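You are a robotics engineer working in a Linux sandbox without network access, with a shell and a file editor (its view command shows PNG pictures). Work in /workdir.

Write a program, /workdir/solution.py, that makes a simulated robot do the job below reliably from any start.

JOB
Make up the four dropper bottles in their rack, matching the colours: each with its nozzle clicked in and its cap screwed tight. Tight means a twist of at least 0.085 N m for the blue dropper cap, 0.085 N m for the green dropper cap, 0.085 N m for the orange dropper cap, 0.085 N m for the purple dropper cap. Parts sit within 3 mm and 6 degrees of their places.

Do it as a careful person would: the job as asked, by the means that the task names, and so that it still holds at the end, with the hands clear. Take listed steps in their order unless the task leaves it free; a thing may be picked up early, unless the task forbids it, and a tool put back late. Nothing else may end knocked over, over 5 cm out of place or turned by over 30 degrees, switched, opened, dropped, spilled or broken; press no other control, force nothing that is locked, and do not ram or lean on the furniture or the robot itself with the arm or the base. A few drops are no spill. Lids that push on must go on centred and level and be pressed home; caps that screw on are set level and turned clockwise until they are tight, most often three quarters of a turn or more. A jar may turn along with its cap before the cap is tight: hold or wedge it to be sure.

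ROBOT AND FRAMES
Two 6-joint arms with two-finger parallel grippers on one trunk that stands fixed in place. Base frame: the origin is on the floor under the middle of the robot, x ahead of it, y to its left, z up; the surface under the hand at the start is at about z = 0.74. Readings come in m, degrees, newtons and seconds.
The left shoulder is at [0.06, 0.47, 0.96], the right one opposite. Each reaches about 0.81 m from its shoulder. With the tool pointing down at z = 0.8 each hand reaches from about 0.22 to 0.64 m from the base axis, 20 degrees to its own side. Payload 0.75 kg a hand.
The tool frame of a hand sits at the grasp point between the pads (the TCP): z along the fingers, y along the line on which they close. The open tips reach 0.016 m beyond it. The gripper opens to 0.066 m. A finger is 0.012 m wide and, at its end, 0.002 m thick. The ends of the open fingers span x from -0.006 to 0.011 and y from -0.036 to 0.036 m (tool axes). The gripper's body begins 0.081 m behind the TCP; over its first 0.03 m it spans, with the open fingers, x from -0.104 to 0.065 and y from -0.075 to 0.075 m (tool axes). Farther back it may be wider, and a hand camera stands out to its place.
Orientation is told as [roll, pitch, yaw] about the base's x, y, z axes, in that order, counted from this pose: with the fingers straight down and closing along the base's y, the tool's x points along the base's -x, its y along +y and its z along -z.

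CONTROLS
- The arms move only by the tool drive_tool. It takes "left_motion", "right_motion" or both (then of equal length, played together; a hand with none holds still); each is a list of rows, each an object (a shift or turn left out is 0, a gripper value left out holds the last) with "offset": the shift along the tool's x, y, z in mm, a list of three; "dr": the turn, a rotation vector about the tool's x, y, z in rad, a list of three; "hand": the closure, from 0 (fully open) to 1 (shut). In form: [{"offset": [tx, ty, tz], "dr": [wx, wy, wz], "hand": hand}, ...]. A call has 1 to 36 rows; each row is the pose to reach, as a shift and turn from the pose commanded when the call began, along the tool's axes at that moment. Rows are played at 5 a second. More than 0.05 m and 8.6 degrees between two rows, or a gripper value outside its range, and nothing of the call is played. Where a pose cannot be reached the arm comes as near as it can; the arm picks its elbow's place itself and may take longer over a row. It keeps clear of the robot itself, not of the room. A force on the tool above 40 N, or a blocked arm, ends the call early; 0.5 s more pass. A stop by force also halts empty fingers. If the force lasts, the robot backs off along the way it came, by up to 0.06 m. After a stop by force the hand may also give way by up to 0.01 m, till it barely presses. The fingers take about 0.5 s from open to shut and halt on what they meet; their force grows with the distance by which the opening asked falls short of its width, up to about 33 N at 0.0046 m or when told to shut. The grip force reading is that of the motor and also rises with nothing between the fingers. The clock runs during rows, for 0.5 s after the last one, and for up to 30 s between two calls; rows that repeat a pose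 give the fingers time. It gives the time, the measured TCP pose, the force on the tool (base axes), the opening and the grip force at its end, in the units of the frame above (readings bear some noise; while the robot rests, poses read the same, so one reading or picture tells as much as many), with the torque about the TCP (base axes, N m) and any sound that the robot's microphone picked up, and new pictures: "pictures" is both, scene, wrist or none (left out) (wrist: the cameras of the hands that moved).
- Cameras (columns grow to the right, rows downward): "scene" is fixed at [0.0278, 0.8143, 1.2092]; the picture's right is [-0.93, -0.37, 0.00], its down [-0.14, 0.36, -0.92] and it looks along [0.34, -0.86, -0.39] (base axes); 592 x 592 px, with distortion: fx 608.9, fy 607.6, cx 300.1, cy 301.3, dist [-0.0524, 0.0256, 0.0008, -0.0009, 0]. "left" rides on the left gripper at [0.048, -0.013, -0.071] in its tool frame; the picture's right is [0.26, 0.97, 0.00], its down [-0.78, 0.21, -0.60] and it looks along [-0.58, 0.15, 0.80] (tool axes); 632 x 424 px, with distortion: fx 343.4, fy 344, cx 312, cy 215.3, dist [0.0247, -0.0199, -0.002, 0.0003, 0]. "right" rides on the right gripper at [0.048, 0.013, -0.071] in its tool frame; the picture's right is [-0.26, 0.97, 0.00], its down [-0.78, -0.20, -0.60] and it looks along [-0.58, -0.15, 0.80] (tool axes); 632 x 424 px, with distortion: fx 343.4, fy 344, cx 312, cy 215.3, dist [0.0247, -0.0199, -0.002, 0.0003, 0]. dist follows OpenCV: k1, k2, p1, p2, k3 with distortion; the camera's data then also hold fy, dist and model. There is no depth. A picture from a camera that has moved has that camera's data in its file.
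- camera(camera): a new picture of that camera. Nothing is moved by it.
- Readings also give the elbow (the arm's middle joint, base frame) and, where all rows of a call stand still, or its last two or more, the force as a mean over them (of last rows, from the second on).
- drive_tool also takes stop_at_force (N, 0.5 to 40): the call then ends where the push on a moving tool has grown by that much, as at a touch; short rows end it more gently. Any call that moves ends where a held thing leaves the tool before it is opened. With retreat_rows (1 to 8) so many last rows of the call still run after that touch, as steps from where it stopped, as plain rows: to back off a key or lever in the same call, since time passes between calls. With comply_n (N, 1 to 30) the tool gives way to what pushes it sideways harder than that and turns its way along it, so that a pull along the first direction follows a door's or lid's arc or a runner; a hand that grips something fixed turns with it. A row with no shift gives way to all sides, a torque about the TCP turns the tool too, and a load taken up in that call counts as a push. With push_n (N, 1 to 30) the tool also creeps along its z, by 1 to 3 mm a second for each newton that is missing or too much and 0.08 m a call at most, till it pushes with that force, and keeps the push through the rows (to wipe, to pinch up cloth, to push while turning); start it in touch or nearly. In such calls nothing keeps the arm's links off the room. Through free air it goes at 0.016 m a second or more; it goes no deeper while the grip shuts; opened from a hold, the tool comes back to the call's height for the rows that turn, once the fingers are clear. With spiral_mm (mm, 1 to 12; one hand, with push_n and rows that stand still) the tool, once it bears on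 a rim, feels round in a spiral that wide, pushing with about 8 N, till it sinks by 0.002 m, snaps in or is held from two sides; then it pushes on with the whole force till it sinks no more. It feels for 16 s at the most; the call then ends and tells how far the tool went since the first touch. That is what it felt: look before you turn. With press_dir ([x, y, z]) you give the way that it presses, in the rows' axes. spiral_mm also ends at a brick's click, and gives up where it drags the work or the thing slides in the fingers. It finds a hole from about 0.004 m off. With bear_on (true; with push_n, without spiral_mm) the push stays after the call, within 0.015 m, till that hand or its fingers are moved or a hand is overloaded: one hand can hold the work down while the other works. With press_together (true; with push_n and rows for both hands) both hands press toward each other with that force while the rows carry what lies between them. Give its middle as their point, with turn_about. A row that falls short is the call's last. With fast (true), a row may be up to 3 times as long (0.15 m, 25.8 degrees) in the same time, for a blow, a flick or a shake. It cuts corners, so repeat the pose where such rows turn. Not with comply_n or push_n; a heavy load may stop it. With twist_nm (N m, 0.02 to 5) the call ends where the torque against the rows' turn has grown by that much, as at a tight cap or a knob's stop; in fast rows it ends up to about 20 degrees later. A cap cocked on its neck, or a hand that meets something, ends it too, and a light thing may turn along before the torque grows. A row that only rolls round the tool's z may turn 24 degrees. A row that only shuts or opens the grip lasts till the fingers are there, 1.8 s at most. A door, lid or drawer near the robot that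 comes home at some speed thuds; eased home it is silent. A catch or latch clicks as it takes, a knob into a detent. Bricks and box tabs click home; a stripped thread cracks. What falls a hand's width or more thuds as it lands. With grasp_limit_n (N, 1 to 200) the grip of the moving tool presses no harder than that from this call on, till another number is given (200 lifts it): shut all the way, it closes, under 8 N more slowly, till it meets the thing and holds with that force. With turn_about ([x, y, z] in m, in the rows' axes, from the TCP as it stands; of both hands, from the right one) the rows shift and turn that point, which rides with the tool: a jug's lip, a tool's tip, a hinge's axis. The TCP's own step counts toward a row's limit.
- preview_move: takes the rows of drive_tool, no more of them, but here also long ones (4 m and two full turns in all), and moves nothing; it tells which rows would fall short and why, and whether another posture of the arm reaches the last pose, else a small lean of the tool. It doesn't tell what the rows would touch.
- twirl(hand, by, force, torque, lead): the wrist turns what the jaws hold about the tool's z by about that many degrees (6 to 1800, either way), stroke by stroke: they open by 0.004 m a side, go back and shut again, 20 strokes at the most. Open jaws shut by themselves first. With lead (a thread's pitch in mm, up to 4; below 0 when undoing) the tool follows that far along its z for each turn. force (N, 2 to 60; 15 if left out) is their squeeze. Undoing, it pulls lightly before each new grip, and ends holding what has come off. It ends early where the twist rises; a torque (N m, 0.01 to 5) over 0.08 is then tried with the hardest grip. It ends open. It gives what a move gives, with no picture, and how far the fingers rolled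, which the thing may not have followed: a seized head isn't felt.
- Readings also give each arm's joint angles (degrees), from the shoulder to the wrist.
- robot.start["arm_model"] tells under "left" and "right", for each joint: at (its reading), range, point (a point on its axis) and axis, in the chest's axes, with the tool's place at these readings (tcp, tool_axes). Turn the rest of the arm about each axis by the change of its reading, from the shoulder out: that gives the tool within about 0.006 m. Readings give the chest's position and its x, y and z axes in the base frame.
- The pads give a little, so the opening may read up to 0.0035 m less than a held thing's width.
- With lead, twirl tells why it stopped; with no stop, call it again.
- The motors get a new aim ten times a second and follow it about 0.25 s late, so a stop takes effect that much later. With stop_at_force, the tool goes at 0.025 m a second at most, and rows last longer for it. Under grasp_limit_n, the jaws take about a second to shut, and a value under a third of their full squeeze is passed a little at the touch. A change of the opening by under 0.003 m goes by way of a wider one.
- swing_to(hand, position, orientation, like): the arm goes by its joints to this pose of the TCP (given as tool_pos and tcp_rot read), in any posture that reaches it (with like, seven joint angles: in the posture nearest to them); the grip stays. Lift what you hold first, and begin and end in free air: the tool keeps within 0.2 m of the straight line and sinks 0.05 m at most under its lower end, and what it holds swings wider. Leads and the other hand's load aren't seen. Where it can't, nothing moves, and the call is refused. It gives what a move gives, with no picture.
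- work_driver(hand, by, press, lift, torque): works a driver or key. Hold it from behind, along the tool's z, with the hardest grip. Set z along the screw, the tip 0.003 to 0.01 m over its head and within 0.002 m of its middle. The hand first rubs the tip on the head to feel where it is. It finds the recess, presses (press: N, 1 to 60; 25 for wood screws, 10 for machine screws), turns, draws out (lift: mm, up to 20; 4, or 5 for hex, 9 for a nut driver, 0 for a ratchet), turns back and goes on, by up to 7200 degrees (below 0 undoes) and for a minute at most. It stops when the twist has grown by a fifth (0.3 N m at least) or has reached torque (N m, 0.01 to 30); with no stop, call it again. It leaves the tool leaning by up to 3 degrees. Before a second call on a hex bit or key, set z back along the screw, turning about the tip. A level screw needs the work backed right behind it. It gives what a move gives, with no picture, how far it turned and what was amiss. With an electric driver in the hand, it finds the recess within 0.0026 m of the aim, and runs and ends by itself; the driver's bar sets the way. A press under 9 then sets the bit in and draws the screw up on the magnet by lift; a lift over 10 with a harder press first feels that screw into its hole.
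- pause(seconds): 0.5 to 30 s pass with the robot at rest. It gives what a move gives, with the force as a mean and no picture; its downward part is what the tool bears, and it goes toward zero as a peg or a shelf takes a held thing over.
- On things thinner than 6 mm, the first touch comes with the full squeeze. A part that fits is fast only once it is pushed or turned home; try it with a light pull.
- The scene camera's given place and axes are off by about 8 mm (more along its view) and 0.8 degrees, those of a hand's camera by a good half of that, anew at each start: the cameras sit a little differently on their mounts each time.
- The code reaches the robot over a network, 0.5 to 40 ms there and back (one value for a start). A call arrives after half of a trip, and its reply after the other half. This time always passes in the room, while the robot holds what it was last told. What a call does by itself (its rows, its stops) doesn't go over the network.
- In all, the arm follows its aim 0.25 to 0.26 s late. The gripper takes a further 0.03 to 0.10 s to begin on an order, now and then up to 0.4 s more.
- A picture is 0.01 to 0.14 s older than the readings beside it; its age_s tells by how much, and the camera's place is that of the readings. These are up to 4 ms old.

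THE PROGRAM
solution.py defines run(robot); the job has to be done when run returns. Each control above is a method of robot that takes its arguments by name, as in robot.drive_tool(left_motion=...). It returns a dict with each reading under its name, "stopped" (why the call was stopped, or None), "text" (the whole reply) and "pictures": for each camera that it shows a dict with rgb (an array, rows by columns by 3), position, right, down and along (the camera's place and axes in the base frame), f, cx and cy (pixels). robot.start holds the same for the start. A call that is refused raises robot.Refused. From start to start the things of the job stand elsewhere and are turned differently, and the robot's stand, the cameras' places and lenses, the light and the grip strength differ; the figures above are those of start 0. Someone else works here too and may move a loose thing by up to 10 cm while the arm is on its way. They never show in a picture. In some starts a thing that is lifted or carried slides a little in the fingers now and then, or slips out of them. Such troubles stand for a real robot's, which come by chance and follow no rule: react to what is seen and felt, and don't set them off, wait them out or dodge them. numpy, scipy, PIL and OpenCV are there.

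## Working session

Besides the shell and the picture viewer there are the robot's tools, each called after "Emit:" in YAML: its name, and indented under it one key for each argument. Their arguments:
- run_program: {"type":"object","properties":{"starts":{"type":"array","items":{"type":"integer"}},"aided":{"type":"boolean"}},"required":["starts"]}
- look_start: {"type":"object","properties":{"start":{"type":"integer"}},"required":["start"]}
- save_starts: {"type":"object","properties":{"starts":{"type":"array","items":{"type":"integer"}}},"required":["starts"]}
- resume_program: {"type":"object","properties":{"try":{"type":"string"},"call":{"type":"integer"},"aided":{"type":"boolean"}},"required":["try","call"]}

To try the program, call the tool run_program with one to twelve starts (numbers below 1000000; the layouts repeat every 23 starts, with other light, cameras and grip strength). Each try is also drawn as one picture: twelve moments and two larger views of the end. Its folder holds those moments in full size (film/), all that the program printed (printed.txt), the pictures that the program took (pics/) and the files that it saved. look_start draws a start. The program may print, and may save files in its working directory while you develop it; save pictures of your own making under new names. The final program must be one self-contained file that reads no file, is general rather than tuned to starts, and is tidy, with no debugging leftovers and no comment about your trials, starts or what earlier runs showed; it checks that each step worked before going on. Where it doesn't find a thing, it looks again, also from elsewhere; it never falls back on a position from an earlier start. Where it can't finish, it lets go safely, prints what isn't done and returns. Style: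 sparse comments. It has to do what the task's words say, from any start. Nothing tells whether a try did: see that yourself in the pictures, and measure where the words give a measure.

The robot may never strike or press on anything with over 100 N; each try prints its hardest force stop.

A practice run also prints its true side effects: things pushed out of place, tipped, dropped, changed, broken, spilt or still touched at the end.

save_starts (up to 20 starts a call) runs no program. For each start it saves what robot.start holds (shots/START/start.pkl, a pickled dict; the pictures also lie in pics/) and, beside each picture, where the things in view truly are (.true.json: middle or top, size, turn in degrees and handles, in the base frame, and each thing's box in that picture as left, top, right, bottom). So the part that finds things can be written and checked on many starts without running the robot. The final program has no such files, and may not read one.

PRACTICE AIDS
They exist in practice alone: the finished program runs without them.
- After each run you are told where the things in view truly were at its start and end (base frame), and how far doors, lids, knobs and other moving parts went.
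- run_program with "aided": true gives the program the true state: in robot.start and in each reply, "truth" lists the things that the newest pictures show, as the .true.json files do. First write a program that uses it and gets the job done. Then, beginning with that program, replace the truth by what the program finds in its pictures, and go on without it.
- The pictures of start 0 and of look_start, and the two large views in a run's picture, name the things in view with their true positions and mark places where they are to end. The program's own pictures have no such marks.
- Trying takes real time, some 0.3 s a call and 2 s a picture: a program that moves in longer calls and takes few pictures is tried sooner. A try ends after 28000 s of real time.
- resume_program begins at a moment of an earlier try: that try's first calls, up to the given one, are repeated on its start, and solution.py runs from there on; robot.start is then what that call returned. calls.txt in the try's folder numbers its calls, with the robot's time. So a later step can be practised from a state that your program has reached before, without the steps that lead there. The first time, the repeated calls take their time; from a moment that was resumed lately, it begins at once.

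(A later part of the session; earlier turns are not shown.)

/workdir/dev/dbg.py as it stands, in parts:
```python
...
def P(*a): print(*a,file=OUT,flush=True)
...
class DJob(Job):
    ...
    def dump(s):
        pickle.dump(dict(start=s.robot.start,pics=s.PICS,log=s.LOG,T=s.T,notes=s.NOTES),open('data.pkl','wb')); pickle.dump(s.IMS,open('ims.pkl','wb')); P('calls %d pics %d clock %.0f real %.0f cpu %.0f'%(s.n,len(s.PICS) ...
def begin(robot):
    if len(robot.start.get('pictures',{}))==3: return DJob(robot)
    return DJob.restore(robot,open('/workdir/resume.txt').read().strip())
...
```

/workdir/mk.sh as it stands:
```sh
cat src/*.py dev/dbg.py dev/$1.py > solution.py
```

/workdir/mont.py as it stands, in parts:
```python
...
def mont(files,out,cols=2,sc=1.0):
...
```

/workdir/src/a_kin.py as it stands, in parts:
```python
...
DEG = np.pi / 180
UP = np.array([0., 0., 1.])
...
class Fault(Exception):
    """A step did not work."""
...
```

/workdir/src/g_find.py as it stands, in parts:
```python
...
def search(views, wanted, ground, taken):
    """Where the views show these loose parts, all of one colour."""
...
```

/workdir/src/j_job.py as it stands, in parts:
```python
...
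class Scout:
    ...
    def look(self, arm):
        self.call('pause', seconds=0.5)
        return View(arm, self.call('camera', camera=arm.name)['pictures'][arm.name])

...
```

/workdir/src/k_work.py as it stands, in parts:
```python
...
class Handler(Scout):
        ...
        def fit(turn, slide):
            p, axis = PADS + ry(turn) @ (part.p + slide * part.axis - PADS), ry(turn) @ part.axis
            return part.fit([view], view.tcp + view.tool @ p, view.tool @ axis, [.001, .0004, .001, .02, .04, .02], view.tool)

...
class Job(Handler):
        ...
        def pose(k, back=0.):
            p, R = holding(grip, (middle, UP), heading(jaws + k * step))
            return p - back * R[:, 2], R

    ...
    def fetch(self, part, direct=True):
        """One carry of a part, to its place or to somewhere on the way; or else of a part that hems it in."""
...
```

View /workdir/v/m.png

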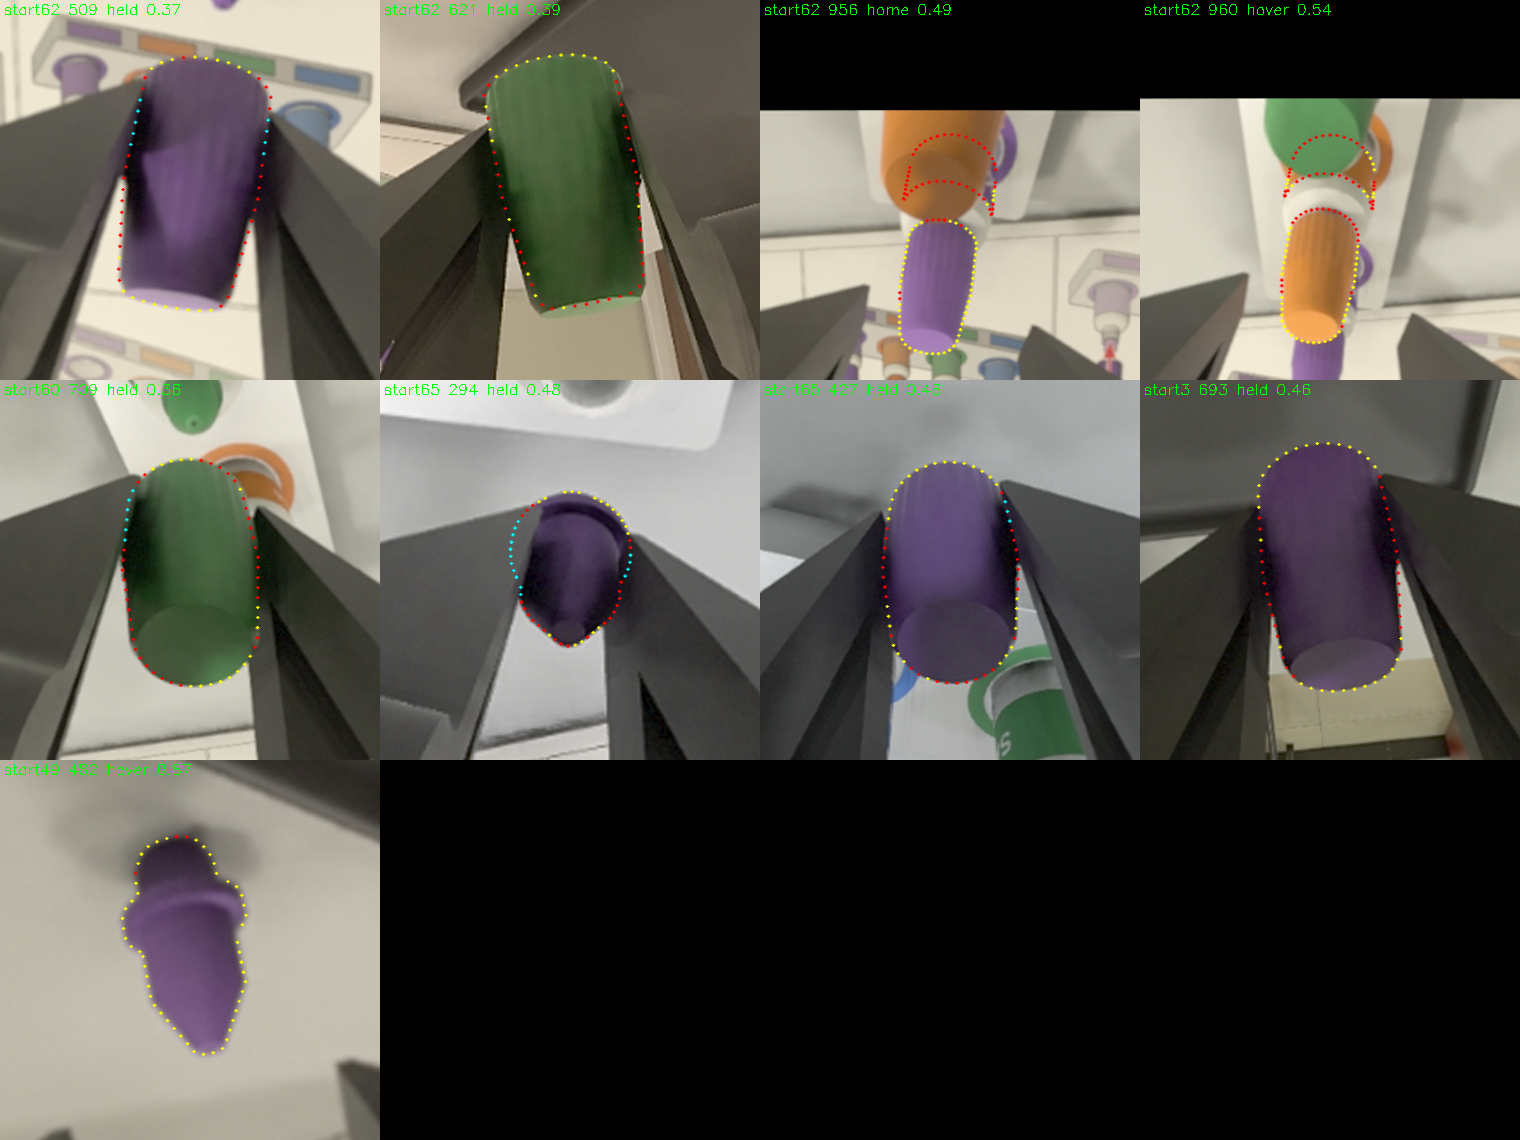

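```bash
cd /workdir; cat > t60.py <<'E'
import glob,re,numpy as np
rows=[]
for r in sorted(glob.glob('/workdir/runs/03[3-9]_*')):
    g=None
    for l in open(r+'/out.txt'):
        m=re.search(r'(gripped|held) \w+ nozzle .* ([lr]) loc \[([^\]]*)\] lean (-?\d+)/\S+ w ([\d.]+)',l)
        if not m: continue
        loc=np.array(m[3].split(),float); lean=float(m[4])
        if m[1]=='gripped': g=(loc,lean,float(m[5]))
        elif g and g[2]<10.9:
            def co(loc,lean,pt):
                s,c=np.sin(np.radians(lean)),np.cos(np.radians(lean)); d=np.array(pt)-loc[[0,2]]
                return 12+d@[-s,-c], d@[-c,s]
            rows.append((g[1],lean,g[2],*(loc-g[0])[[0,2]],*co(loc,lean,(3.2,17.6)),*co(loc,lean,(6,16)),r[14:],m[2])); g=None
        else: g=None
rows.sort()
print('lean held w dx dz | visual corner height,ahead | box corner')
for r in rows[::2][:22]+rows[-30:]: print('%3.0f %3.0f %4.1f %5.1f %5.1f | %5.1f %5.1f | %5.1f %5.1f %s %s'%r)
A=np.array([r[:9] for r in rows]); print(len(A),'min box',np.sort(A[:,7])[:8].round(1),'min vis',np.sort(A[:,5])[:8].round(1))
E
python t60.py
```

```text
lean held w dx dz | visual corner height,ahead | box corner
-90 -90 10.0  -2.1  -1.8 |  17.0  -8.1 |  19.8  -6.5 033_start21 r
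  0  -0  9.5  -1.4   0.0 |   8.8  -2.1 |  10.4  -4.9 038_start11 l
  0   0  9.9  -1.8  -0.5 |   8.1  -3.6 |   9.7  -6.4 036_start20 r
 -0  -0  9.9   0.5  -0.2 |   9.0  -3.3 |  10.6  -6.1 039_start60 r
 -0  -0  9.9   0.6   0.5 |   9.0  -3.3 |  10.6  -6.1 036_start6 r
 -0  -0 10.0  -0.4  -0.5 |  10.0  -3.6 |  11.6  -6.4 036_start6 r
 -0   1  9.7   1.8   0.3 |   9.2  -1.3 |  10.7  -4.1 036_start6 r
  0   2 10.0  -1.8  -0.4 |  10.5  -1.7 |  12.0  -4.5 036_start3 r
  5   6 10.0   0.3   0.4 |   8.9  -4.2 |  10.2  -7.2 038_start11 l
  6   5  9.3  -0.9  -0.7 |   9.5  -2.0 |  10.9  -4.9 039_start60 l
  6   6  9.7  -1.3  -0.4 |   9.0  -1.7 |  10.3  -4.6 036_start3 r
  6   6  9.8  -0.4   0.1 |   9.8  -0.7 |  11.1  -3.6 039_start49 r
  6   6  9.8  -0.2  -0.1 |   8.8  -2.7 |  10.1  -5.6 038_start11 l
  6   6 10.0  -1.7  -0.7 |   8.3  -2.4 |   9.6  -5.4 039_start60 l
  6   6 10.1   1.1   0.2 |   9.8  -3.7 |  11.1  -6.6 037_start11 l
  6   7  9.8  -0.2   0.2 |  10.0  -1.4 |  11.3  -4.3 036_start8 l
 11  11 10.0   0.9   0.6 |  11.3  -2.8 |  12.3  -5.9 036_start8 l
 12  11  9.6  -0.9   0.8 |   9.3  -3.0 |  10.3  -6.1 039_start61 r
 12  12  9.5   0.2  -0.2 |  10.0  -0.9 |  11.0  -4.0 033_start21 l
 12  12  9.6  -1.1  -0.7 |   9.4  -0.9 |  10.3  -3.9 038_start21 l
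 12  12 10.0  -1.1  -0.1 |  10.5  -1.5 |  11.5  -4.6 033_start17 l
 12  12 10.2  -1.5   0.7 |   9.5  -2.8 |  10.4  -5.9 037_start2 r
 28  28  9.9   0.4  -0.4 |   9.7  -0.0 |   9.8  -3.3 038_start5 r
 29  24  9.8  -0.1  -0.3 |   9.9   0.3 |  10.3  -2.9 037_start10 r
 29  28  9.8   0.5  -0.5 |  10.2   0.9 |  10.3  -2.4 037_start10 r
 29  29  9.9   0.1   0.0 |  10.9   1.5 |  10.9  -1.7 039_start62 r
 29  31  9.9  -0.8   0.1 |  10.9   1.7 |  10.8  -1.5 039_start53 r
 30  29  9.5  -1.1  -0.1 |  11.7   2.1 |  11.7  -1.1 037_start10 l
 34  34  9.8  -0.9   0.0 |  10.0  -0.6 |   9.8  -3.8 039_start49 l
 35   4  9.8  -0.5   1.7 |  11.6  -0.5 |  13.0  -3.4 033_start17 r
 35  32  9.9  -1.7   0.5 |  10.5  -0.3 |  10.4  -3.5 036_start20 r
 35  33  9.8  -1.9   0.0 |   9.4  -1.1 |   9.2  -4.3 039_start65 r
 35  34  9.7   0.1  -0.4 |  11.8   1.9 |  11.6  -1.3 033_start17 l
 35  34  9.9   0.1  -0.3 |  10.9   1.4 |  10.7  -1.8 036_start3 l
 35  34 10.1   0.3  -1.3 |  10.1   1.8 |   9.8  -1.4 037_start16 r
 35  34 10.3  -1.8   0.1 |  10.0   0.5 |   9.7  -2.7 038_start3 l
 35  35  9.4  -0.1  -0.8 |  10.4   2.7 |  10.1  -0.5 039_start62 r
 36  35  9.7  -4.6  -0.1 |  12.0   0.5 |  11.7  -2.7 039_start62 l
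 40  31  9.6  -2.4   0.5 |  10.1   0.8 |  10.1  -2.5 037_start16 l
 40  39 10.0   0.4   0.2 |  11.5   2.6 |  11.0  -0.6 039_start60 r
 40  39 10.1  -0.1  -0.6 |  10.9   2.7 |  10.3  -0.5 039_start53 r
 40  39 10.1  -0.1  -0.1 |  11.1   2.4 |  10.6  -0.8 039_start62 r
 40  39 10.2  -0.1   0.2 |  11.8   3.1 |  11.3  -0.1 038_start5 r
 40  40  9.5   0.4  -0.1 |  11.7   2.6 |  11.1  -0.6 037_start16 l
 40  40  9.9   0.3  -0.5 |  11.4   3.9 |  10.9   0.7 037_start16 r
 44  26  9.9  -3.1   1.6 |  10.8  -0.3 |  11.1  -3.5 039_start62 r
 45  41  9.7  -3.9   1.4 |   9.2  -0.9 |   8.6  -4.1 038_start5 r
 45  43  9.5  -0.5   0.6 |  11.4   2.0 |  10.7  -1.1 039_start62 r
 45  45  9.7  -0.1   0.0 |  12.3   4.1 |  11.4   1.0 036_start3 r
 45  45  9.9  -0.4   0.8 |  11.9   3.0 |  11.0  -0.1 037_start2 r
 45  46  9.6   0.7  -0.2 |  12.1   3.7 |  11.2   0.6 039_start61 l
 45  47  9.6   0.0  -0.2 |  11.7   3.5 |  10.7   0.5 038_start3 r
107 min box [8.6 9.1 9.2 9.4 9.4 9.4 9.5 9.6] min vis [7.8 8.1 8.3 8.4 8.5 8.5 8.5 8.6]
```

```bash
cd /workdir; echo /workdir/runs/039_start49/n476.pkl > resume.txt; cat > dev/g5.py <<'E'
def run(robot):
    J=begin(robot); W=J.world; part=W.parts['nozzle','purple']; arm=J.arms[1]
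    try:
        orig=arm.grip
        def grip(width,force=200):
            if width: return orig(width,force)
            def show(tag):
                v=J.look(arm); t=J.T[part.name]; tp,R=arm.pose()
                r=part.fit([v],part.p,UP,[.003]*3+[.1]*3); cv2.imwrite('s_%s.png'%tag,v.rgb[...,::-1])
                P(tag,'w %.1f sq %.1f'%(arm.width*1e3,arm.squeeze),t['centre'],t['tilt'],'loc',(r[0]-tp)@R*1e3,r[1]@R/DEG,'%.2f'%r[2])
            show('0')
            orig(0,5); show('1')
            orig(0,force); show('2')
            raise Fault('end')
        arm.grip=grip
        J.fetch(part)
    except Exception: P(traceback.format_exc()[-120:])
    finally: J.dump()
E
sh mk.sh g5; sed -n 474,478p runs/039_start49/calls.txt | cut -c1-100
```

```text
474 490.8 s drive_tool
475 491.8 s pause
476 491.8 s camera
477 494.5 s swing_to
478 495.9 s swing_to
```

Emit:
resume_program:
  try: "039_start49"
  call: 476
  aided: true

```text
start 49: the program ran to its end; ended at 512 s after 19 calls; force stops 0; side effects: drop nozzle purple is still touched; picture: runs/040_start49/film.png
truly, at the start (base frame, m): dropper rack middle [0.567, 0.083, 0.751], turned -62.0 degrees; blue dropper bottle middle [0.449, 0.2, 0.774], turned 176.0 degrees; green dropper bottle middle [0.356, 0.044, 0.774], turned 169.0 degrees; orange dropper bottle middle [0.653, 0.407, 0.774], turned 121.0 degrees; purple dropper bottle middle [0.429, 0.435, 0.778], turned 151.0 degrees; blue dropper nozzle middle [0.522, -0.331, 0.752], turned -97.0 degrees; blue dropper cap middle [0.394, -0.175, 0.758], turned 158.0 degrees; green dropper nozzle middle [0.461, -0.374, 0.752], turned 129.0 degrees; green dropper cap middle [0.51, -0.388, 0.758], turned -90.0 degrees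; orange dropper nozzle middle [0.457, -0.241, 0.756], turned -101.0 degrees; orange dropper cap middle [0.43, 0.086, 0.758], turned -24.0 degrees; purple dropper nozzle middle [0.654, -0.209, 0.752], turned 138.0 degrees; purple dropper cap middle [0.606, -0.18, 0.762], turned -94.0 degrees; job tray middle [0.525, -0.223, 0.748], turned -90.0 degrees
truly, at the end (base frame, m): dropper rack middle [0.568, 0.083, 0.751], turned -62.0 degrees; orange dropper bottle middle [0.584, 0.059, 0.78], turned 62.0 degrees; purple dropper bottle middle [0.61, 0.007, 0.78], turned 116.0 degrees; blue dropper cap middle [0.394, -0.175, 0.758], turned 158.0 degrees; green dropper nozzle middle [0.556, 0.11, 0.819], turned -178.0 degrees; green dropper cap middle [0.51, -0.388, 0.758], turned -90.0 degrees; orange dropper nozzle middle [0.584, 0.059, 0.819], turned -66.0 degrees; purple dropper nozzle middle [0.656, -0.21, 0.752], turned 133.0 degrees; purple dropper cap middle [0.606, -0.18, 0.762], turned -94.0 degrees; job tray middle [0.525, -0.223, 0.748], turned -90.0 degrees; leaflet middle [0.773, 0.114, 0.873], turned -93.0 degrees; job tray middle [0.489, 0.384, 0.746], turned -99.0 degrees
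```

```bash
cd /workdir; cat runs/040_start49/out.txt; python - <<'E'
import cv2,numpy as np
from mont import mont
mont([cv2.resize(((cv2.imread('runs/040_start49/s_%d.png'%i)/255.)**.6*255).astype(np.uint8)[80:240,220:420],None,fx=2.6,fy=2.6,interpolation=cv2.INTER_CUBIC) for i in range(3)],'v/m.png',3)
E
```

```text
482 hover purple nozzle [ 652.5 -209.9  752.2] 0.88 err [-1.5 -0.9  0.2] t0 y138 
0 w 23.2 sq 0.1 [0.654, -0.209, 0.752] 0 loc [ 4.7 -0.1 14.3] [-40.4   0.7 -40.6] 0.67
1 w 13.7 sq 6.6 [0.656, -0.209, 0.752] 1 loc [ 4.5  0.1 14.6] [-40.9   1.8 -40. ] 0.52
2 w 12.6 sq 32.5 [0.656, -0.21, 0.752] 2 loc [ 4.4 -0.2 14.7] [-41.    1.8 -39.9] 0.51
~~~~~~~~^^^^^^^^^^^^^^^^^^^^^^^^^
  File "solution.py", line 1932, in grip
    raise Fault('end')
<run_path>.Fault: end

calls 495 pics 4 clock 0 real 20 cpu 2
```

```bash
cd /workdir; ls; wc -l src/*.py; cat fin.py; cat mk.sh
```

```text
__pycache__
b0.py
cal1.py
cal2.py
cal3.py
carve.py
cl.py
dev
e1.py
e2.py
e3.py
e4.py
ed.py
fin.py
fr1.py
ims.py
lg.py
mk.sh
mont.py
o.sh
off.py
old
out.txt
pic.py
pics
plotl.py
resume.txt
runs
shots
sm.py
solution.py
src
start0
t1.py
t10.py
t11.py
t12.py
t13.py
t14.py
t15.py
t16.py
t17.py
t18.py
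t19.py
t2.py
t20.py
t21.py
t22.py
t23.py
t24.py
t25.py
t26.py
t27.py
t28.py
t29.py
t3.py
t30.py
t31.py
t32.py
t33.py
t34.py
t35.py
t36.py
t37.py
t38.py
t39.py
t4.py
t40.py
t41.py
t42.py
t43.py
t44.py
t45.py
t46.py
t47.py
t48.py
t49.py
t5.py
t50.py
t51.py
t52.py
t53.py
t54.py
t55.py
t56.py
t57.py
t58.py
t59.py
t6.py
t60.py
t7.py
t8.py
t9.py
tab.py
v
  120 src/a_kin.py
  233 src/b_arm.py
   59 src/c_hand.py
  112 src/d_view.py
  123 src/e_rack.py
  133 src/f_part.py
  147 src/g_find.py
  124 src/h_world.py
  168 src/i_plan.py
  172 src/j_job.py
  443 src/k_work.py
   11 src/l_run.py
 1845 total
import glob,re,ast
s=''.join(open(f).read() for f in sorted(glob.glob('/workdir/src/*.py')))
s=s.replace('''
    def note(self, *what):
        pass
''','')
s=''.join(l for l in s.splitlines(True) if 'self.note(' not in l)
s=s.replace("rack, self.rms = calibrate","rack = calibrate").replace("return rack + x[:3] * 0.01, rms","return rack + x[:3] * 0.01").replace(" Returns that pose and each view's miss."," Returns that pose.")
s=re.sub(r'\n{4,}','\n\n\n',s); ast.parse(s); open('/workdir/solution.py','w').write(s); print(len(s.splitlines()),'lines')
cat src/*.py dev/dbg.py dev/$1.py > solution.py
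```

```bash
cd /workdir; cat src/k_work.py
```

```text
SQUEEZE = {'bottle': 24, 'nozzle': 28, 'cap': 24}
CLEAR = {'bottle': 0.028, 'nozzle': 0.025, 'cap': 0.038}
GIRTH = {'bottle': (0.025, 0.033), 'nozzle': (0.007, 0.016), 'cap': (0.0165, 0.024)}


class Handler(Scout):
    """Picks parts up and puts them down."""

    def holds(self, arm):
        return arm.handle is not None and GIRTH[arm.handle][0] < arm.width < GIRTH[arm.handle][1]

    def check_grip(self, arm, part):
        if not self.holds(arm):
            raise Fault('the %s is not in the fingers' % part.name)

    def hover(self, arm, q):
        """The view from just short of a grip."""
        p, R = arm.pose(q)
        self.travel(arm, arm.solve(p - BACK * R[:, 2], R, q, 4 * DEG))
        return self.look(arm)

    def close_on(self, arm, part, grip, pose):
        p, R = holding(grip, pose, arm.pose(arm.target)[1][:, 1])
        if attitude(pose[1]) == 0:
            p = p + 0.005 * self.world.off_rim(pose[0], R[:, 1] * (arm.width / 2 + 0.006))
        arm.settle(p - 0.014 * R[:, 2], R, PADS, 0.0015, 0.002, 4)
        arm.move(p - 0.002 * R[:, 2], R)
        arm.settle(p, R, PADS, 0.0009, 0.001, 6)
        if part.kind == 'nozzle' and attitude(pose[1]) == 0:
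            arm.plunge(0.002, 2.5)
        arm.handle = grip.handle
        arm.grip(0, SQUEEZE[grip.handle])
        self.check_grip(arm, part)

    def entrust(self, arm, part, pose):
        """From now on the part rides with this hand."""
        p, R = arm.pose()
        if part.arm:
            part.arm.held = None
        part.p, part.axis, part.arm, arm.held = (pose[0] - p) @ R * [1, 0, 1], unit(pose[1] @ R * [1, 0, 1]), arm, part
        part.placed = False
        self.note('gripped', part, part.p, part.axis, 0, None)

    def release(self, arm):
        part, width = arm.held, OPENING[arm.handle]
        if part:
            part.p, part.axis = part.pose()
            part.arm = arm.held = None
        arm.relax()
        arm.grip(width)
        arm.handle = None
        self.back_off(arm)

    def lift(self, arm, by=LIFT * UP):
        """Go clear in a straight line, or else up from the shoulder."""
        try:
            arm.shift(by)
        except Fault:
            arm.follow(np.linspace(arm.q, arm.q - [0, 5 * DEG, 0, 0, 0, 0], 5)[1:])

    def back_off(self, arm):
        self.lift(arm, -BACK * arm.pose()[1][:, 2])

    def pick(self, arm, part, grip, q):
        """Pick a part up. Returns False if it turns out to lie elsewhere."""
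        self.free_hand(arm, OPENING[grip.handle])
        view, before = self.hover(arm, q), part.pose()
        p, axis, score = fit_resting(part, [view], *before)
        if part.kind != 'bottle' and attitude(axis):
            flipped = fit_resting(part, [view], before[0], -before[1])
            p, axis, score = flipped if flipped[2] > score + 0.1 else (p, axis, score)
        self.note('hover', part, p, axis, score, view)
        if score < 0.55:
            if part.placed:
                raise Fault('the %s is not where it was' % part.name)
            part.lost = True
            self.spot([view], [part])
            return False
        part.p, part.axis = p, axis
        if norm(p - before[0]) > 0.01 or axis @ before[1] < np.cos(12 * DEG):
            return False
        self.close_on(arm, part, grip, (p, axis))
        self.entrust(arm, part, (p, axis))
        self.lift(arm)
        return True

    def weigh_up(self, arm, view):
        """Measure how the held part sits in the fingers. Returns whether that is still much as it was."""
        part, before = arm.held, arm.held.axis
        self.check_grip(arm, part)

        def fit(turn, slide):
            p, axis = PADS + ry(turn) @ (part.p + slide * part.axis - PADS), ry(turn) @ part.axis
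            return part.fit([view], view.tcp + view.tool @ p, view.tool @ axis, [.001, .0004, .001, .02, .04, .02], view.tool)

        p, axis, score = fit(0, 0)
        if score < 0.6:
            other = max((fit(turn * DEG, slide) for turn in range(-90, 91, 15) for slide in (-0.006, 0, 0.006)), key=lambda f: f[2])
            if other[2] > score + 0.12:
                p, axis, score = other
        self.note('held', part, p, axis, score, view)
        if score < 0.35:
            raise Fault('the %s is not seen in the fingers' % part.name)
        part.p, part.axis = (p - view.tcp) @ view.tool, axis @ view.tool
        return part.axis @ before > np.cos(10 * DEG)

    def above(self, arm, pose, height):
        """The tool pose that holds the part over a pose."""
        return holding((arm.held.p, arm.held.axis), (pose[0] + height * UP, pose[1]), arm.pose(arm.target)[1][:, 1])

    def viewpoint(self, arm, pose, mark):
        """Joint angles that hold the part a little over a pose, with the marked points in sight."""
        part, views = arm.held, []
        stance = Planner(self.world, part).stance(arm, Grip(part.p, part.axis, arm.handle), pose)
        if stance:
            (p, R), gap = arm.pose(stance[1]), self.world.room(arm)
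            for up, ahead, aside in itertools.product((0, .01, .025, .04), (0, .012, .025, .04, .055, -.025), (0, -.02, .02, -.04, .04)):
                offset = aside * R[:, 1] - ahead * np.cross(UP, R[:, 1])
                at = p + (CLEAR[part.kind] + up) * UP + offset
                way = [arm.solve(at - share * offset, R, stance[1], 2 * DEG) for share in (0, 0.5)]
                if all(q is not None for q in way) and gap(way[0]) > 0.006 and gap(way[1]) > 0.002:
                    views.append((self.world.in_sight(arm, way[0], mark).mean() - 4 * norm(at - p), way[0]))
        if not views:
            raise Fault('no room to put down the ' + part.name)
        return max(views, key=lambda view: view[0])[1]

    def bring(self, arm, pose, mark):
        """Carry the held part to over a pose and see how it sits. Returns that view."""
        for _ in range(3):
            self.travel(arm, self.viewpoint(arm, pose, mark))
            view = self.look(arm)
            if self.weigh_up(arm, view):
                return view
        raise Fault('the %s keeps slipping' % arm.held.name)

    def go_over(self, arm, pose, height):
        """Bring the held part to a height over a pose, crossing high up."""
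        part = arm.held
        arm.move(*self.above(arm, pose, max(height + 0.008, part.pose()[0][2] - pose[0][2] - 0.003)))
        arm.settle(*self.above(arm, pose, height), part.p - part.axis * part.height / 2)

    def set_down(self, arm, pose):
        part = arm.held
        self.bring(arm, pose, pose[0][None])
        self.go_over(arm, pose, 0.004)
        arm.plunge(0.01)
        self.release(arm)
        part.p, part.axis = np.r_[part.p[:2], pose[0][2]], pose[1]

    def put_away(self, arm):
        """Set the held part down on the nearest free spot: as it is seen in the fingers, else by feel."""
        part = arm.held
        planner = Planner(self.world, part)
        spots = planner.spots()
        with contextlib.suppress(Fault):
            self.weigh_up(arm, self.look(arm))
            for axis, spot in itertools.product([UP] + attitudes(part.kind, True), spots):
                pose = spot + UP * part.depth(axis), axis
                if planner.stance(arm, Grip(part.p, part.axis, arm.handle), pose):
                    return self.set_down(arm, pose)
        drop, room = 0.015 + part.height + 0.03 * part.capped, self.world.room(arm, OPENING[arm.handle], planner.things)
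        for spot, tilt in itertools.product(spots, (0, 20, 40)):
            way = [arm.solve(spot + (0.022 + up) * UP, tool(arm.facing(spot), tilt * DEG)) for up in (drop, drop / 2, 0)]
            if self.holds(arm) and all(q is not None and room(q) > 0.005 for q in way):
                self.travel(arm, way[0])
                return arm.sink(drop)

    def let_go(self):
        """After a fault: put down what is held, free both hands and draw them back."""
        for arm in sorted(self.arms, key=lambda arm: arm.held is not None):
            with contextlib.suppress(Fault):
                if arm.held and self.holds(arm):
                    arm.relax()
                    self.lift(arm)
                    self.put_away(arm)
            with contextlib.suppress(Fault):
                if arm.held:
                    arm.held.lost = True
                if arm.handle:
                    self.release(arm)
                elif self.world.room(arm)(arm.q) < 0.015:
                    arm.relax()
                    self.back_off(arm)
                self.park(arm)


# The roll joint's give in N m per radian; its torque (of which friction takes up to 0.05 N m) that is enough, and plenty.
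ROLL_STIFFNESS, TIGHT, PLENTY = 8.5, 0.16, 0.26


class Job(Handler):
    """Makes up the bottles."""

    def sight_rack(self, view, ring):
        """Measure the rack by its rings, unless the one that matters is hidden and no other shows."""
        rack = self.world.rack
        for _ in range(2):
            rings = {colour: ring_rays(view, colour, well(rack, colour)) for colour in HUES}
            if sum(map(len, rings.values())) < 10:
                if self.world.in_sight(view.arm, view.q, ring).mean() > 0.55:
                    raise Fault('the rack is not where it was')
                return
            rack = fit_rack([(view, rings)], rack)
        self.note('rack', None, rack, ring_misses(view, rings, rack), [len(r) for r in rings.values()], view)
        self.world.set_rack(rack)

    def sight_bottle(self, view, bottle):
        """Measure a bottle that stands in its well."""
        home = self.world.home(bottle)
        p, axis, score = bottle.fit([view], np.r_[bottle.p[:2], home[2]], UP, [.005, .005, .0012, .01, .01, .01])
        self.note('home', bottle, p, axis, score, view)
        if score < 0.45 or norm(p - home) > 0.007:
            raise Fault('the %s is not in its well' % bottle.name)
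        bottle.p, bottle.axis = p, UP

    def approach(self, arm):
        """Carry the held part to over its place. Returns that place as seen from there."""
        part, world = arm.held, self.world
        bottle = world.bottle_for(part)
        if part is bottle:
            ring = well(world.rack, part.colour) + RING * circle(16)
            self.sight_rack(self.bring(arm, (world.home(part), UP), ring), ring)
            return world.home(part)
        mark = np.vstack([bottle.p + UP * z + 0.008 * circle(8) for z in (0.034, 0.05 if bottle.top else 0.034)])
        self.sight_bottle(self.bring(arm, (bottle.p + UP * SEAT[part.kind], UP), mark), bottle)
        return bottle.p + UP * SEAT[part.kind]

    def touch_down(self, arm, home, aim):
        """Lower the held part at an offset from its place. Returns the offset that it came to, and its height over that place."""
        part = arm.held
        rim, rest = RIM[part.kind], REST[part.kind]
        reach = (home - arm.shoulder) * [1, 1, 0]
        slant = (arm.shoulder[2] - home[2]) * reach / (reach @ reach)
        over = lambda: part.pose()[0][2] - home[2]
        self.go_over(arm, (home + aim + slant * 0.004, UP), rim + 0.003)
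        self.check_grip(arm, part)
        p, axis = part.pose()
        landing = (p - axis * part.height / 2 - home - slant * (over() - rim + 0.001)) * [1, 1, 0]
        if not arm.plunge(over() - rim + 0.004):
            arm.relax()
            if rim - rest > 0.005:
                with contextlib.suppress(Blocked):
                    arm.settle(*self.above(arm, (home + landing + slant * 0.003, UP), rest + 0.003), part.p, 0.001, 0.002, 4)
            arm.plunge(0.01)
        self.note('felt', part, *part.pose(), over(), None)
        return landing, over()

    def insert(self, arm, below, seats=lambda: True):
        """Touch down where the opening most likely is, until the held part gets below a height and seats. Returns where."""
        play = PLAY[arm.held.kind]
        spots = 0.45 * play * np.mgrid[-9:10, -9:10, :1].reshape(3, -1).T
        near = lambda offsets: 1 / (1 + ((offsets / play) ** 2).sum(-1) ** 2)
        odds = np.ones(len(spots))
        for spread in (1.4, 2, 2.6):
            home, limit = self.approach(arm), below
            for _ in range(7):
                landing, height = self.touch_down(arm, home, spots[np.argmax(near(spots[:, None] - spots) @ (odds * near(spots / spread)))])
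                if height < limit:
                    if seats():
                        return home + landing
                    limit = height - 0.001
                odds *= 1 - 0.9 * near(spots - landing)
            self.lift(arm, 0.03 * UP)
        raise Fault('the %s does not go in' % arm.held.name)

    def seat_bottle(self, arm, bottle):
        if bottle.capped and not bottle.tight:
            self.tighten(arm, bottle)
        self.insert(arm, 0.007)
        self.release(arm)
        self.sight_bottle(self.look(arm), bottle)
        bottle.placed = True

    def seat_nozzle(self, arm, nozzle):
        bottle, self.sounds = self.world.bottle_for(nozzle), ''

        def clicks():
            for force in range(6, min(17 + 4 * nozzle.faults, 25), 2):
                if 'snap' not in self.sounds:
                    arm.press(force)
            self.note('press %d' % force, nozzle, *nozzle.pose(), nozzle.pose()[0][2] - bottle.p[2] - SEAT['nozzle'], None)
            return 'snap' in self.sounds

        try:
            self.insert(arm, 0.01, clicks)
        finally:
            if 'snap' in self.sounds:
                bottle.take_on(nozzle)
        self.release(arm)
        self.sight_bottle(self.look(arm), bottle)

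    def seat_cap(self, arm, cap):
        """Set a cap on and run it down its thread, stroke by stroke."""
        bottle, middle = self.world.bottle_for(cap), self.insert(arm, 0.007)
        middle[2], jaws = cap.pose()[0][2] - 0.001, bearing(arm.pose()[1][:, 1])
        grip = cap.p * [1, 0, 1], unit(cap.axis * [1, 0, 1]) if abs(lean_of(cap.axis)) > 3 * DEG else -UP
        room = self.world.room(arm, 0.032, [part for part in self.world.standing() if part is not bottle])
        step, spans = 7.5 * DEG, []

        def pose(k, back=0.):
            p, R = holding(grip, (middle, UP), heading(jaws + k * step))
            return p - back * R[:, 2], R

        for way in (-1, 1):
            k, before = 0, arm.q
            while (q := arm.solve(*pose(k + way), before, 3 * DEG)) is not None and abs(q - before).max() < 20 * DEG:
                if room(q) < 0.003 or arm.solve(*pose(k + way, BACK), q, 3 * DEG) is None:
                    break
                k, before = k + way, q
            spans.append(k)
        bottle.take_on(cap)
        k, turned = 0, 0
        while turned < min(420 * DEG / step, 12 * (spans[1] - spans[0])):
            if k == spans[0]:
                arm.relax()
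                arm.grip(0.032)
                arm.follow(arm.through(map(pose, range(k, spans[1] + 1))))
                k = spans[1]
                arm.settle(*pose(k), grip[0], 0.001, 0.0015, 5)
                arm.grip(0, SQUEEZE['cap'])
            self.check_grip(arm, cap)
            stroke = range(k - 1, max(k - 4, spans[0]) - 1, -1)
            arm.press(4, list(map(pose, stroke)))
            k, turned = stroke[-1], turned + len(stroke)
            self.note('turn', cap, arm.pose()[0] + arm.pose()[1] @ grip[0], UP, 0, None)
        self.release(arm)
        self.sight_bottle(self.look(arm), bottle)

    def join_in(self, arm, bottle, grip, q):
        """Grip a bottle that the other hand holds. Returns its pose as this arm sees it."""
        view, model = self.hover(arm, q), bottle if grip.handle == 'cap' else Part('bottle', bottle.colour)
        depth = 0.005 if model is bottle else 0.0004  # From the side, things in the room behind may pass for the label's edges.
        p, axis, score = model.fit([view], *bottle.pose(), [.005, .005, depth, .04, .04, .04], view.axes, 0.01)
        self.note('join', bottle, p, axis, score, view)
        self.check_grip(bottle.arm, bottle)
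        if score < 0.2 and model is not bottle:
            self.world.cap_came_off(bottle)
        if score < 0.4:
            raise Fault('the %s is not seen in the other hand' % bottle.name)
        self.close_on(arm, bottle, grip, (p, axis))
        return p, axis

    def tighten(self, arm, bottle):
        """A bottle spins in its well, so the other hand holds it beside the rack for the last twist."""
        holder, planner = self.world.other(arm), Planner(self.world, bottle)
        grips = [in_hand(bottle, lean_of(bottle.axis) / DEG + more) for more in (0, 3, -3)]
        there, side, to_hold, to_twist = planner.meeting(arm, grips[0])
        homeward = min(grips, key=lambda grip: (planner.stance(arm, grip, (self.world.home(bottle), UP)) or [np.inf])[0])
        self.travel(arm, there)
        if not self.weigh_up(arm, self.look(arm)):
            raise Fault('the %s has slipped in the fingers' % bottle.name)
        holder.grip(OPENING['bottle'])
        self.entrust(holder, bottle, self.join_in(holder, bottle, side, to_hold))
        self.release(arm)
        self.join_in(arm, bottle, in_hand(bottle, 0), to_twist)
        self.twist(arm, bottle)
        self.release(arm)
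        self.entrust(arm, bottle, self.join_in(arm, bottle, homeward, there))
        self.release(holder)
        self.park(holder)

    def twist(self, arm, bottle):
        """Roll the hand clockwise until the cap resists enough. Beyond that the pads slip, which spares the thread."""
        start, roll, loads = arm.target, np.eye(6)[5] * 8 * DEG, [0.] * 3
        for stroke in range(9):
            for k in range(1, 13):
                arm.follow([start + k * roll])
                self.check_grip(arm, bottle)
                self.check_grip(bottle.arm, bottle)
                loads.append((ROLL_STIFFNESS * (arm.aim - arm.q)[5] - arm.torque @ arm.pose()[1][:, 2]) / 2)
                self.note('twist', bottle, arm.torque @ arm.pose()[1][:, 2], loads[-1], 0, None)
                if np.median(loads[-4:]) > TIGHT and min(loads[-4:]) > 0.7 * TIGHT or np.mean(loads[-2:]) > PLENTY:
                    bottle.tight = True
                    return
            arm.relax()
            arm.grip(0.032)
            arm.follow([start])
            if np.median(loads[-12:]) > 0.7 * TIGHT:
                bottle.arm.grip(0)
            arm.grip(0, 200 if np.median(loads[-12:]) > 0.7 * TIGHT else SQUEEZE['cap'])
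        raise Fault('the %s does not get tight' % bottle.top.name)

    def fetch(self, part, direct=True):
        """One carry of a part, to its place or to somewhere on the way; or else of a part that hems it in."""
        if part.lost:
            self.find(part)
        near = [other for other in self.world.standing() if not other.placed and not other.lost and 0 < norm(other.p - part.p) < 0.09]
        near.sort(key=lambda other: norm(other.p - part.p))
        for part, direct, bold in [(part, direct, False)] + [(other, False, False) for other in near] + [(part, direct, True)]:
            if plan := Planner(self.world, part).plan(direct, bold):
                break
        else:
            raise Fault('no way to take hold of a part')
        arm, grip, q, pose = plan
        if self.pick(arm, part, grip, q):
            if pose is None:
                getattr(self, 'seat_' + part.kind)(arm, part)
            else:
                self.set_down(arm, pose)

    def next_steps(self):
        """The parts to work on, best first. Far wells go first, since the hand leans over the nearer ones."""
        world, steps = self.world, []
        for bottle in world.bottles:
            stage = 0 if not bottle.placed else 1 if not bottle.top else 2 if not bottle.capped else 3 if not bottle.tight else 4
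            if stage < 4:
                part = world.parts[('bottle', 'nozzle', 'cap', 'bottle')[stage], bottle.colour]
                home = world.home(part)
                steps.append(((part.faults // 2, stage, -norm(home - self.nearer(home if part.lost else part.p).shoulder)), part))
        return [part for _, part in sorted(steps, key=lambda step: step[0]) if part.faults < 6 and part.tries < 25]

    def attempt(self, part, direct=True):
        part.tries += 1
        try:
            self.fetch(part, direct)
        except Exception as fault:
            print('Trying again: %s.' % fault)
            self.note('fault', None, fault, None, None, None)
            part.faults += 1
            self.let_go()
            with contextlib.suppress(Fault):
                self.take_stock()

    def work(self):
        self.survey()
        for part in self.world.standing():
            for _ in range(4):
                if part.kind != 'bottle' and not part.placed and part.p is not None and Planner(self.world, part).shut_in():
                    self.attempt(part, direct=False)
        self.finish()

    def finish(self):
        while steps := self.next_steps():
            self.attempt(steps[0])
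            if not self.next_steps():
                self.take_stock()

    def undone(self):
        return [text % bottle.colour for bottle in self.world.bottles for text, done in (
            ('the %s bottle is not in its well', bottle.placed), ('the %s nozzle is not clicked in', bottle.top),
            ('the %s cap is not screwed tight', bottle.tight)) if not done]
```

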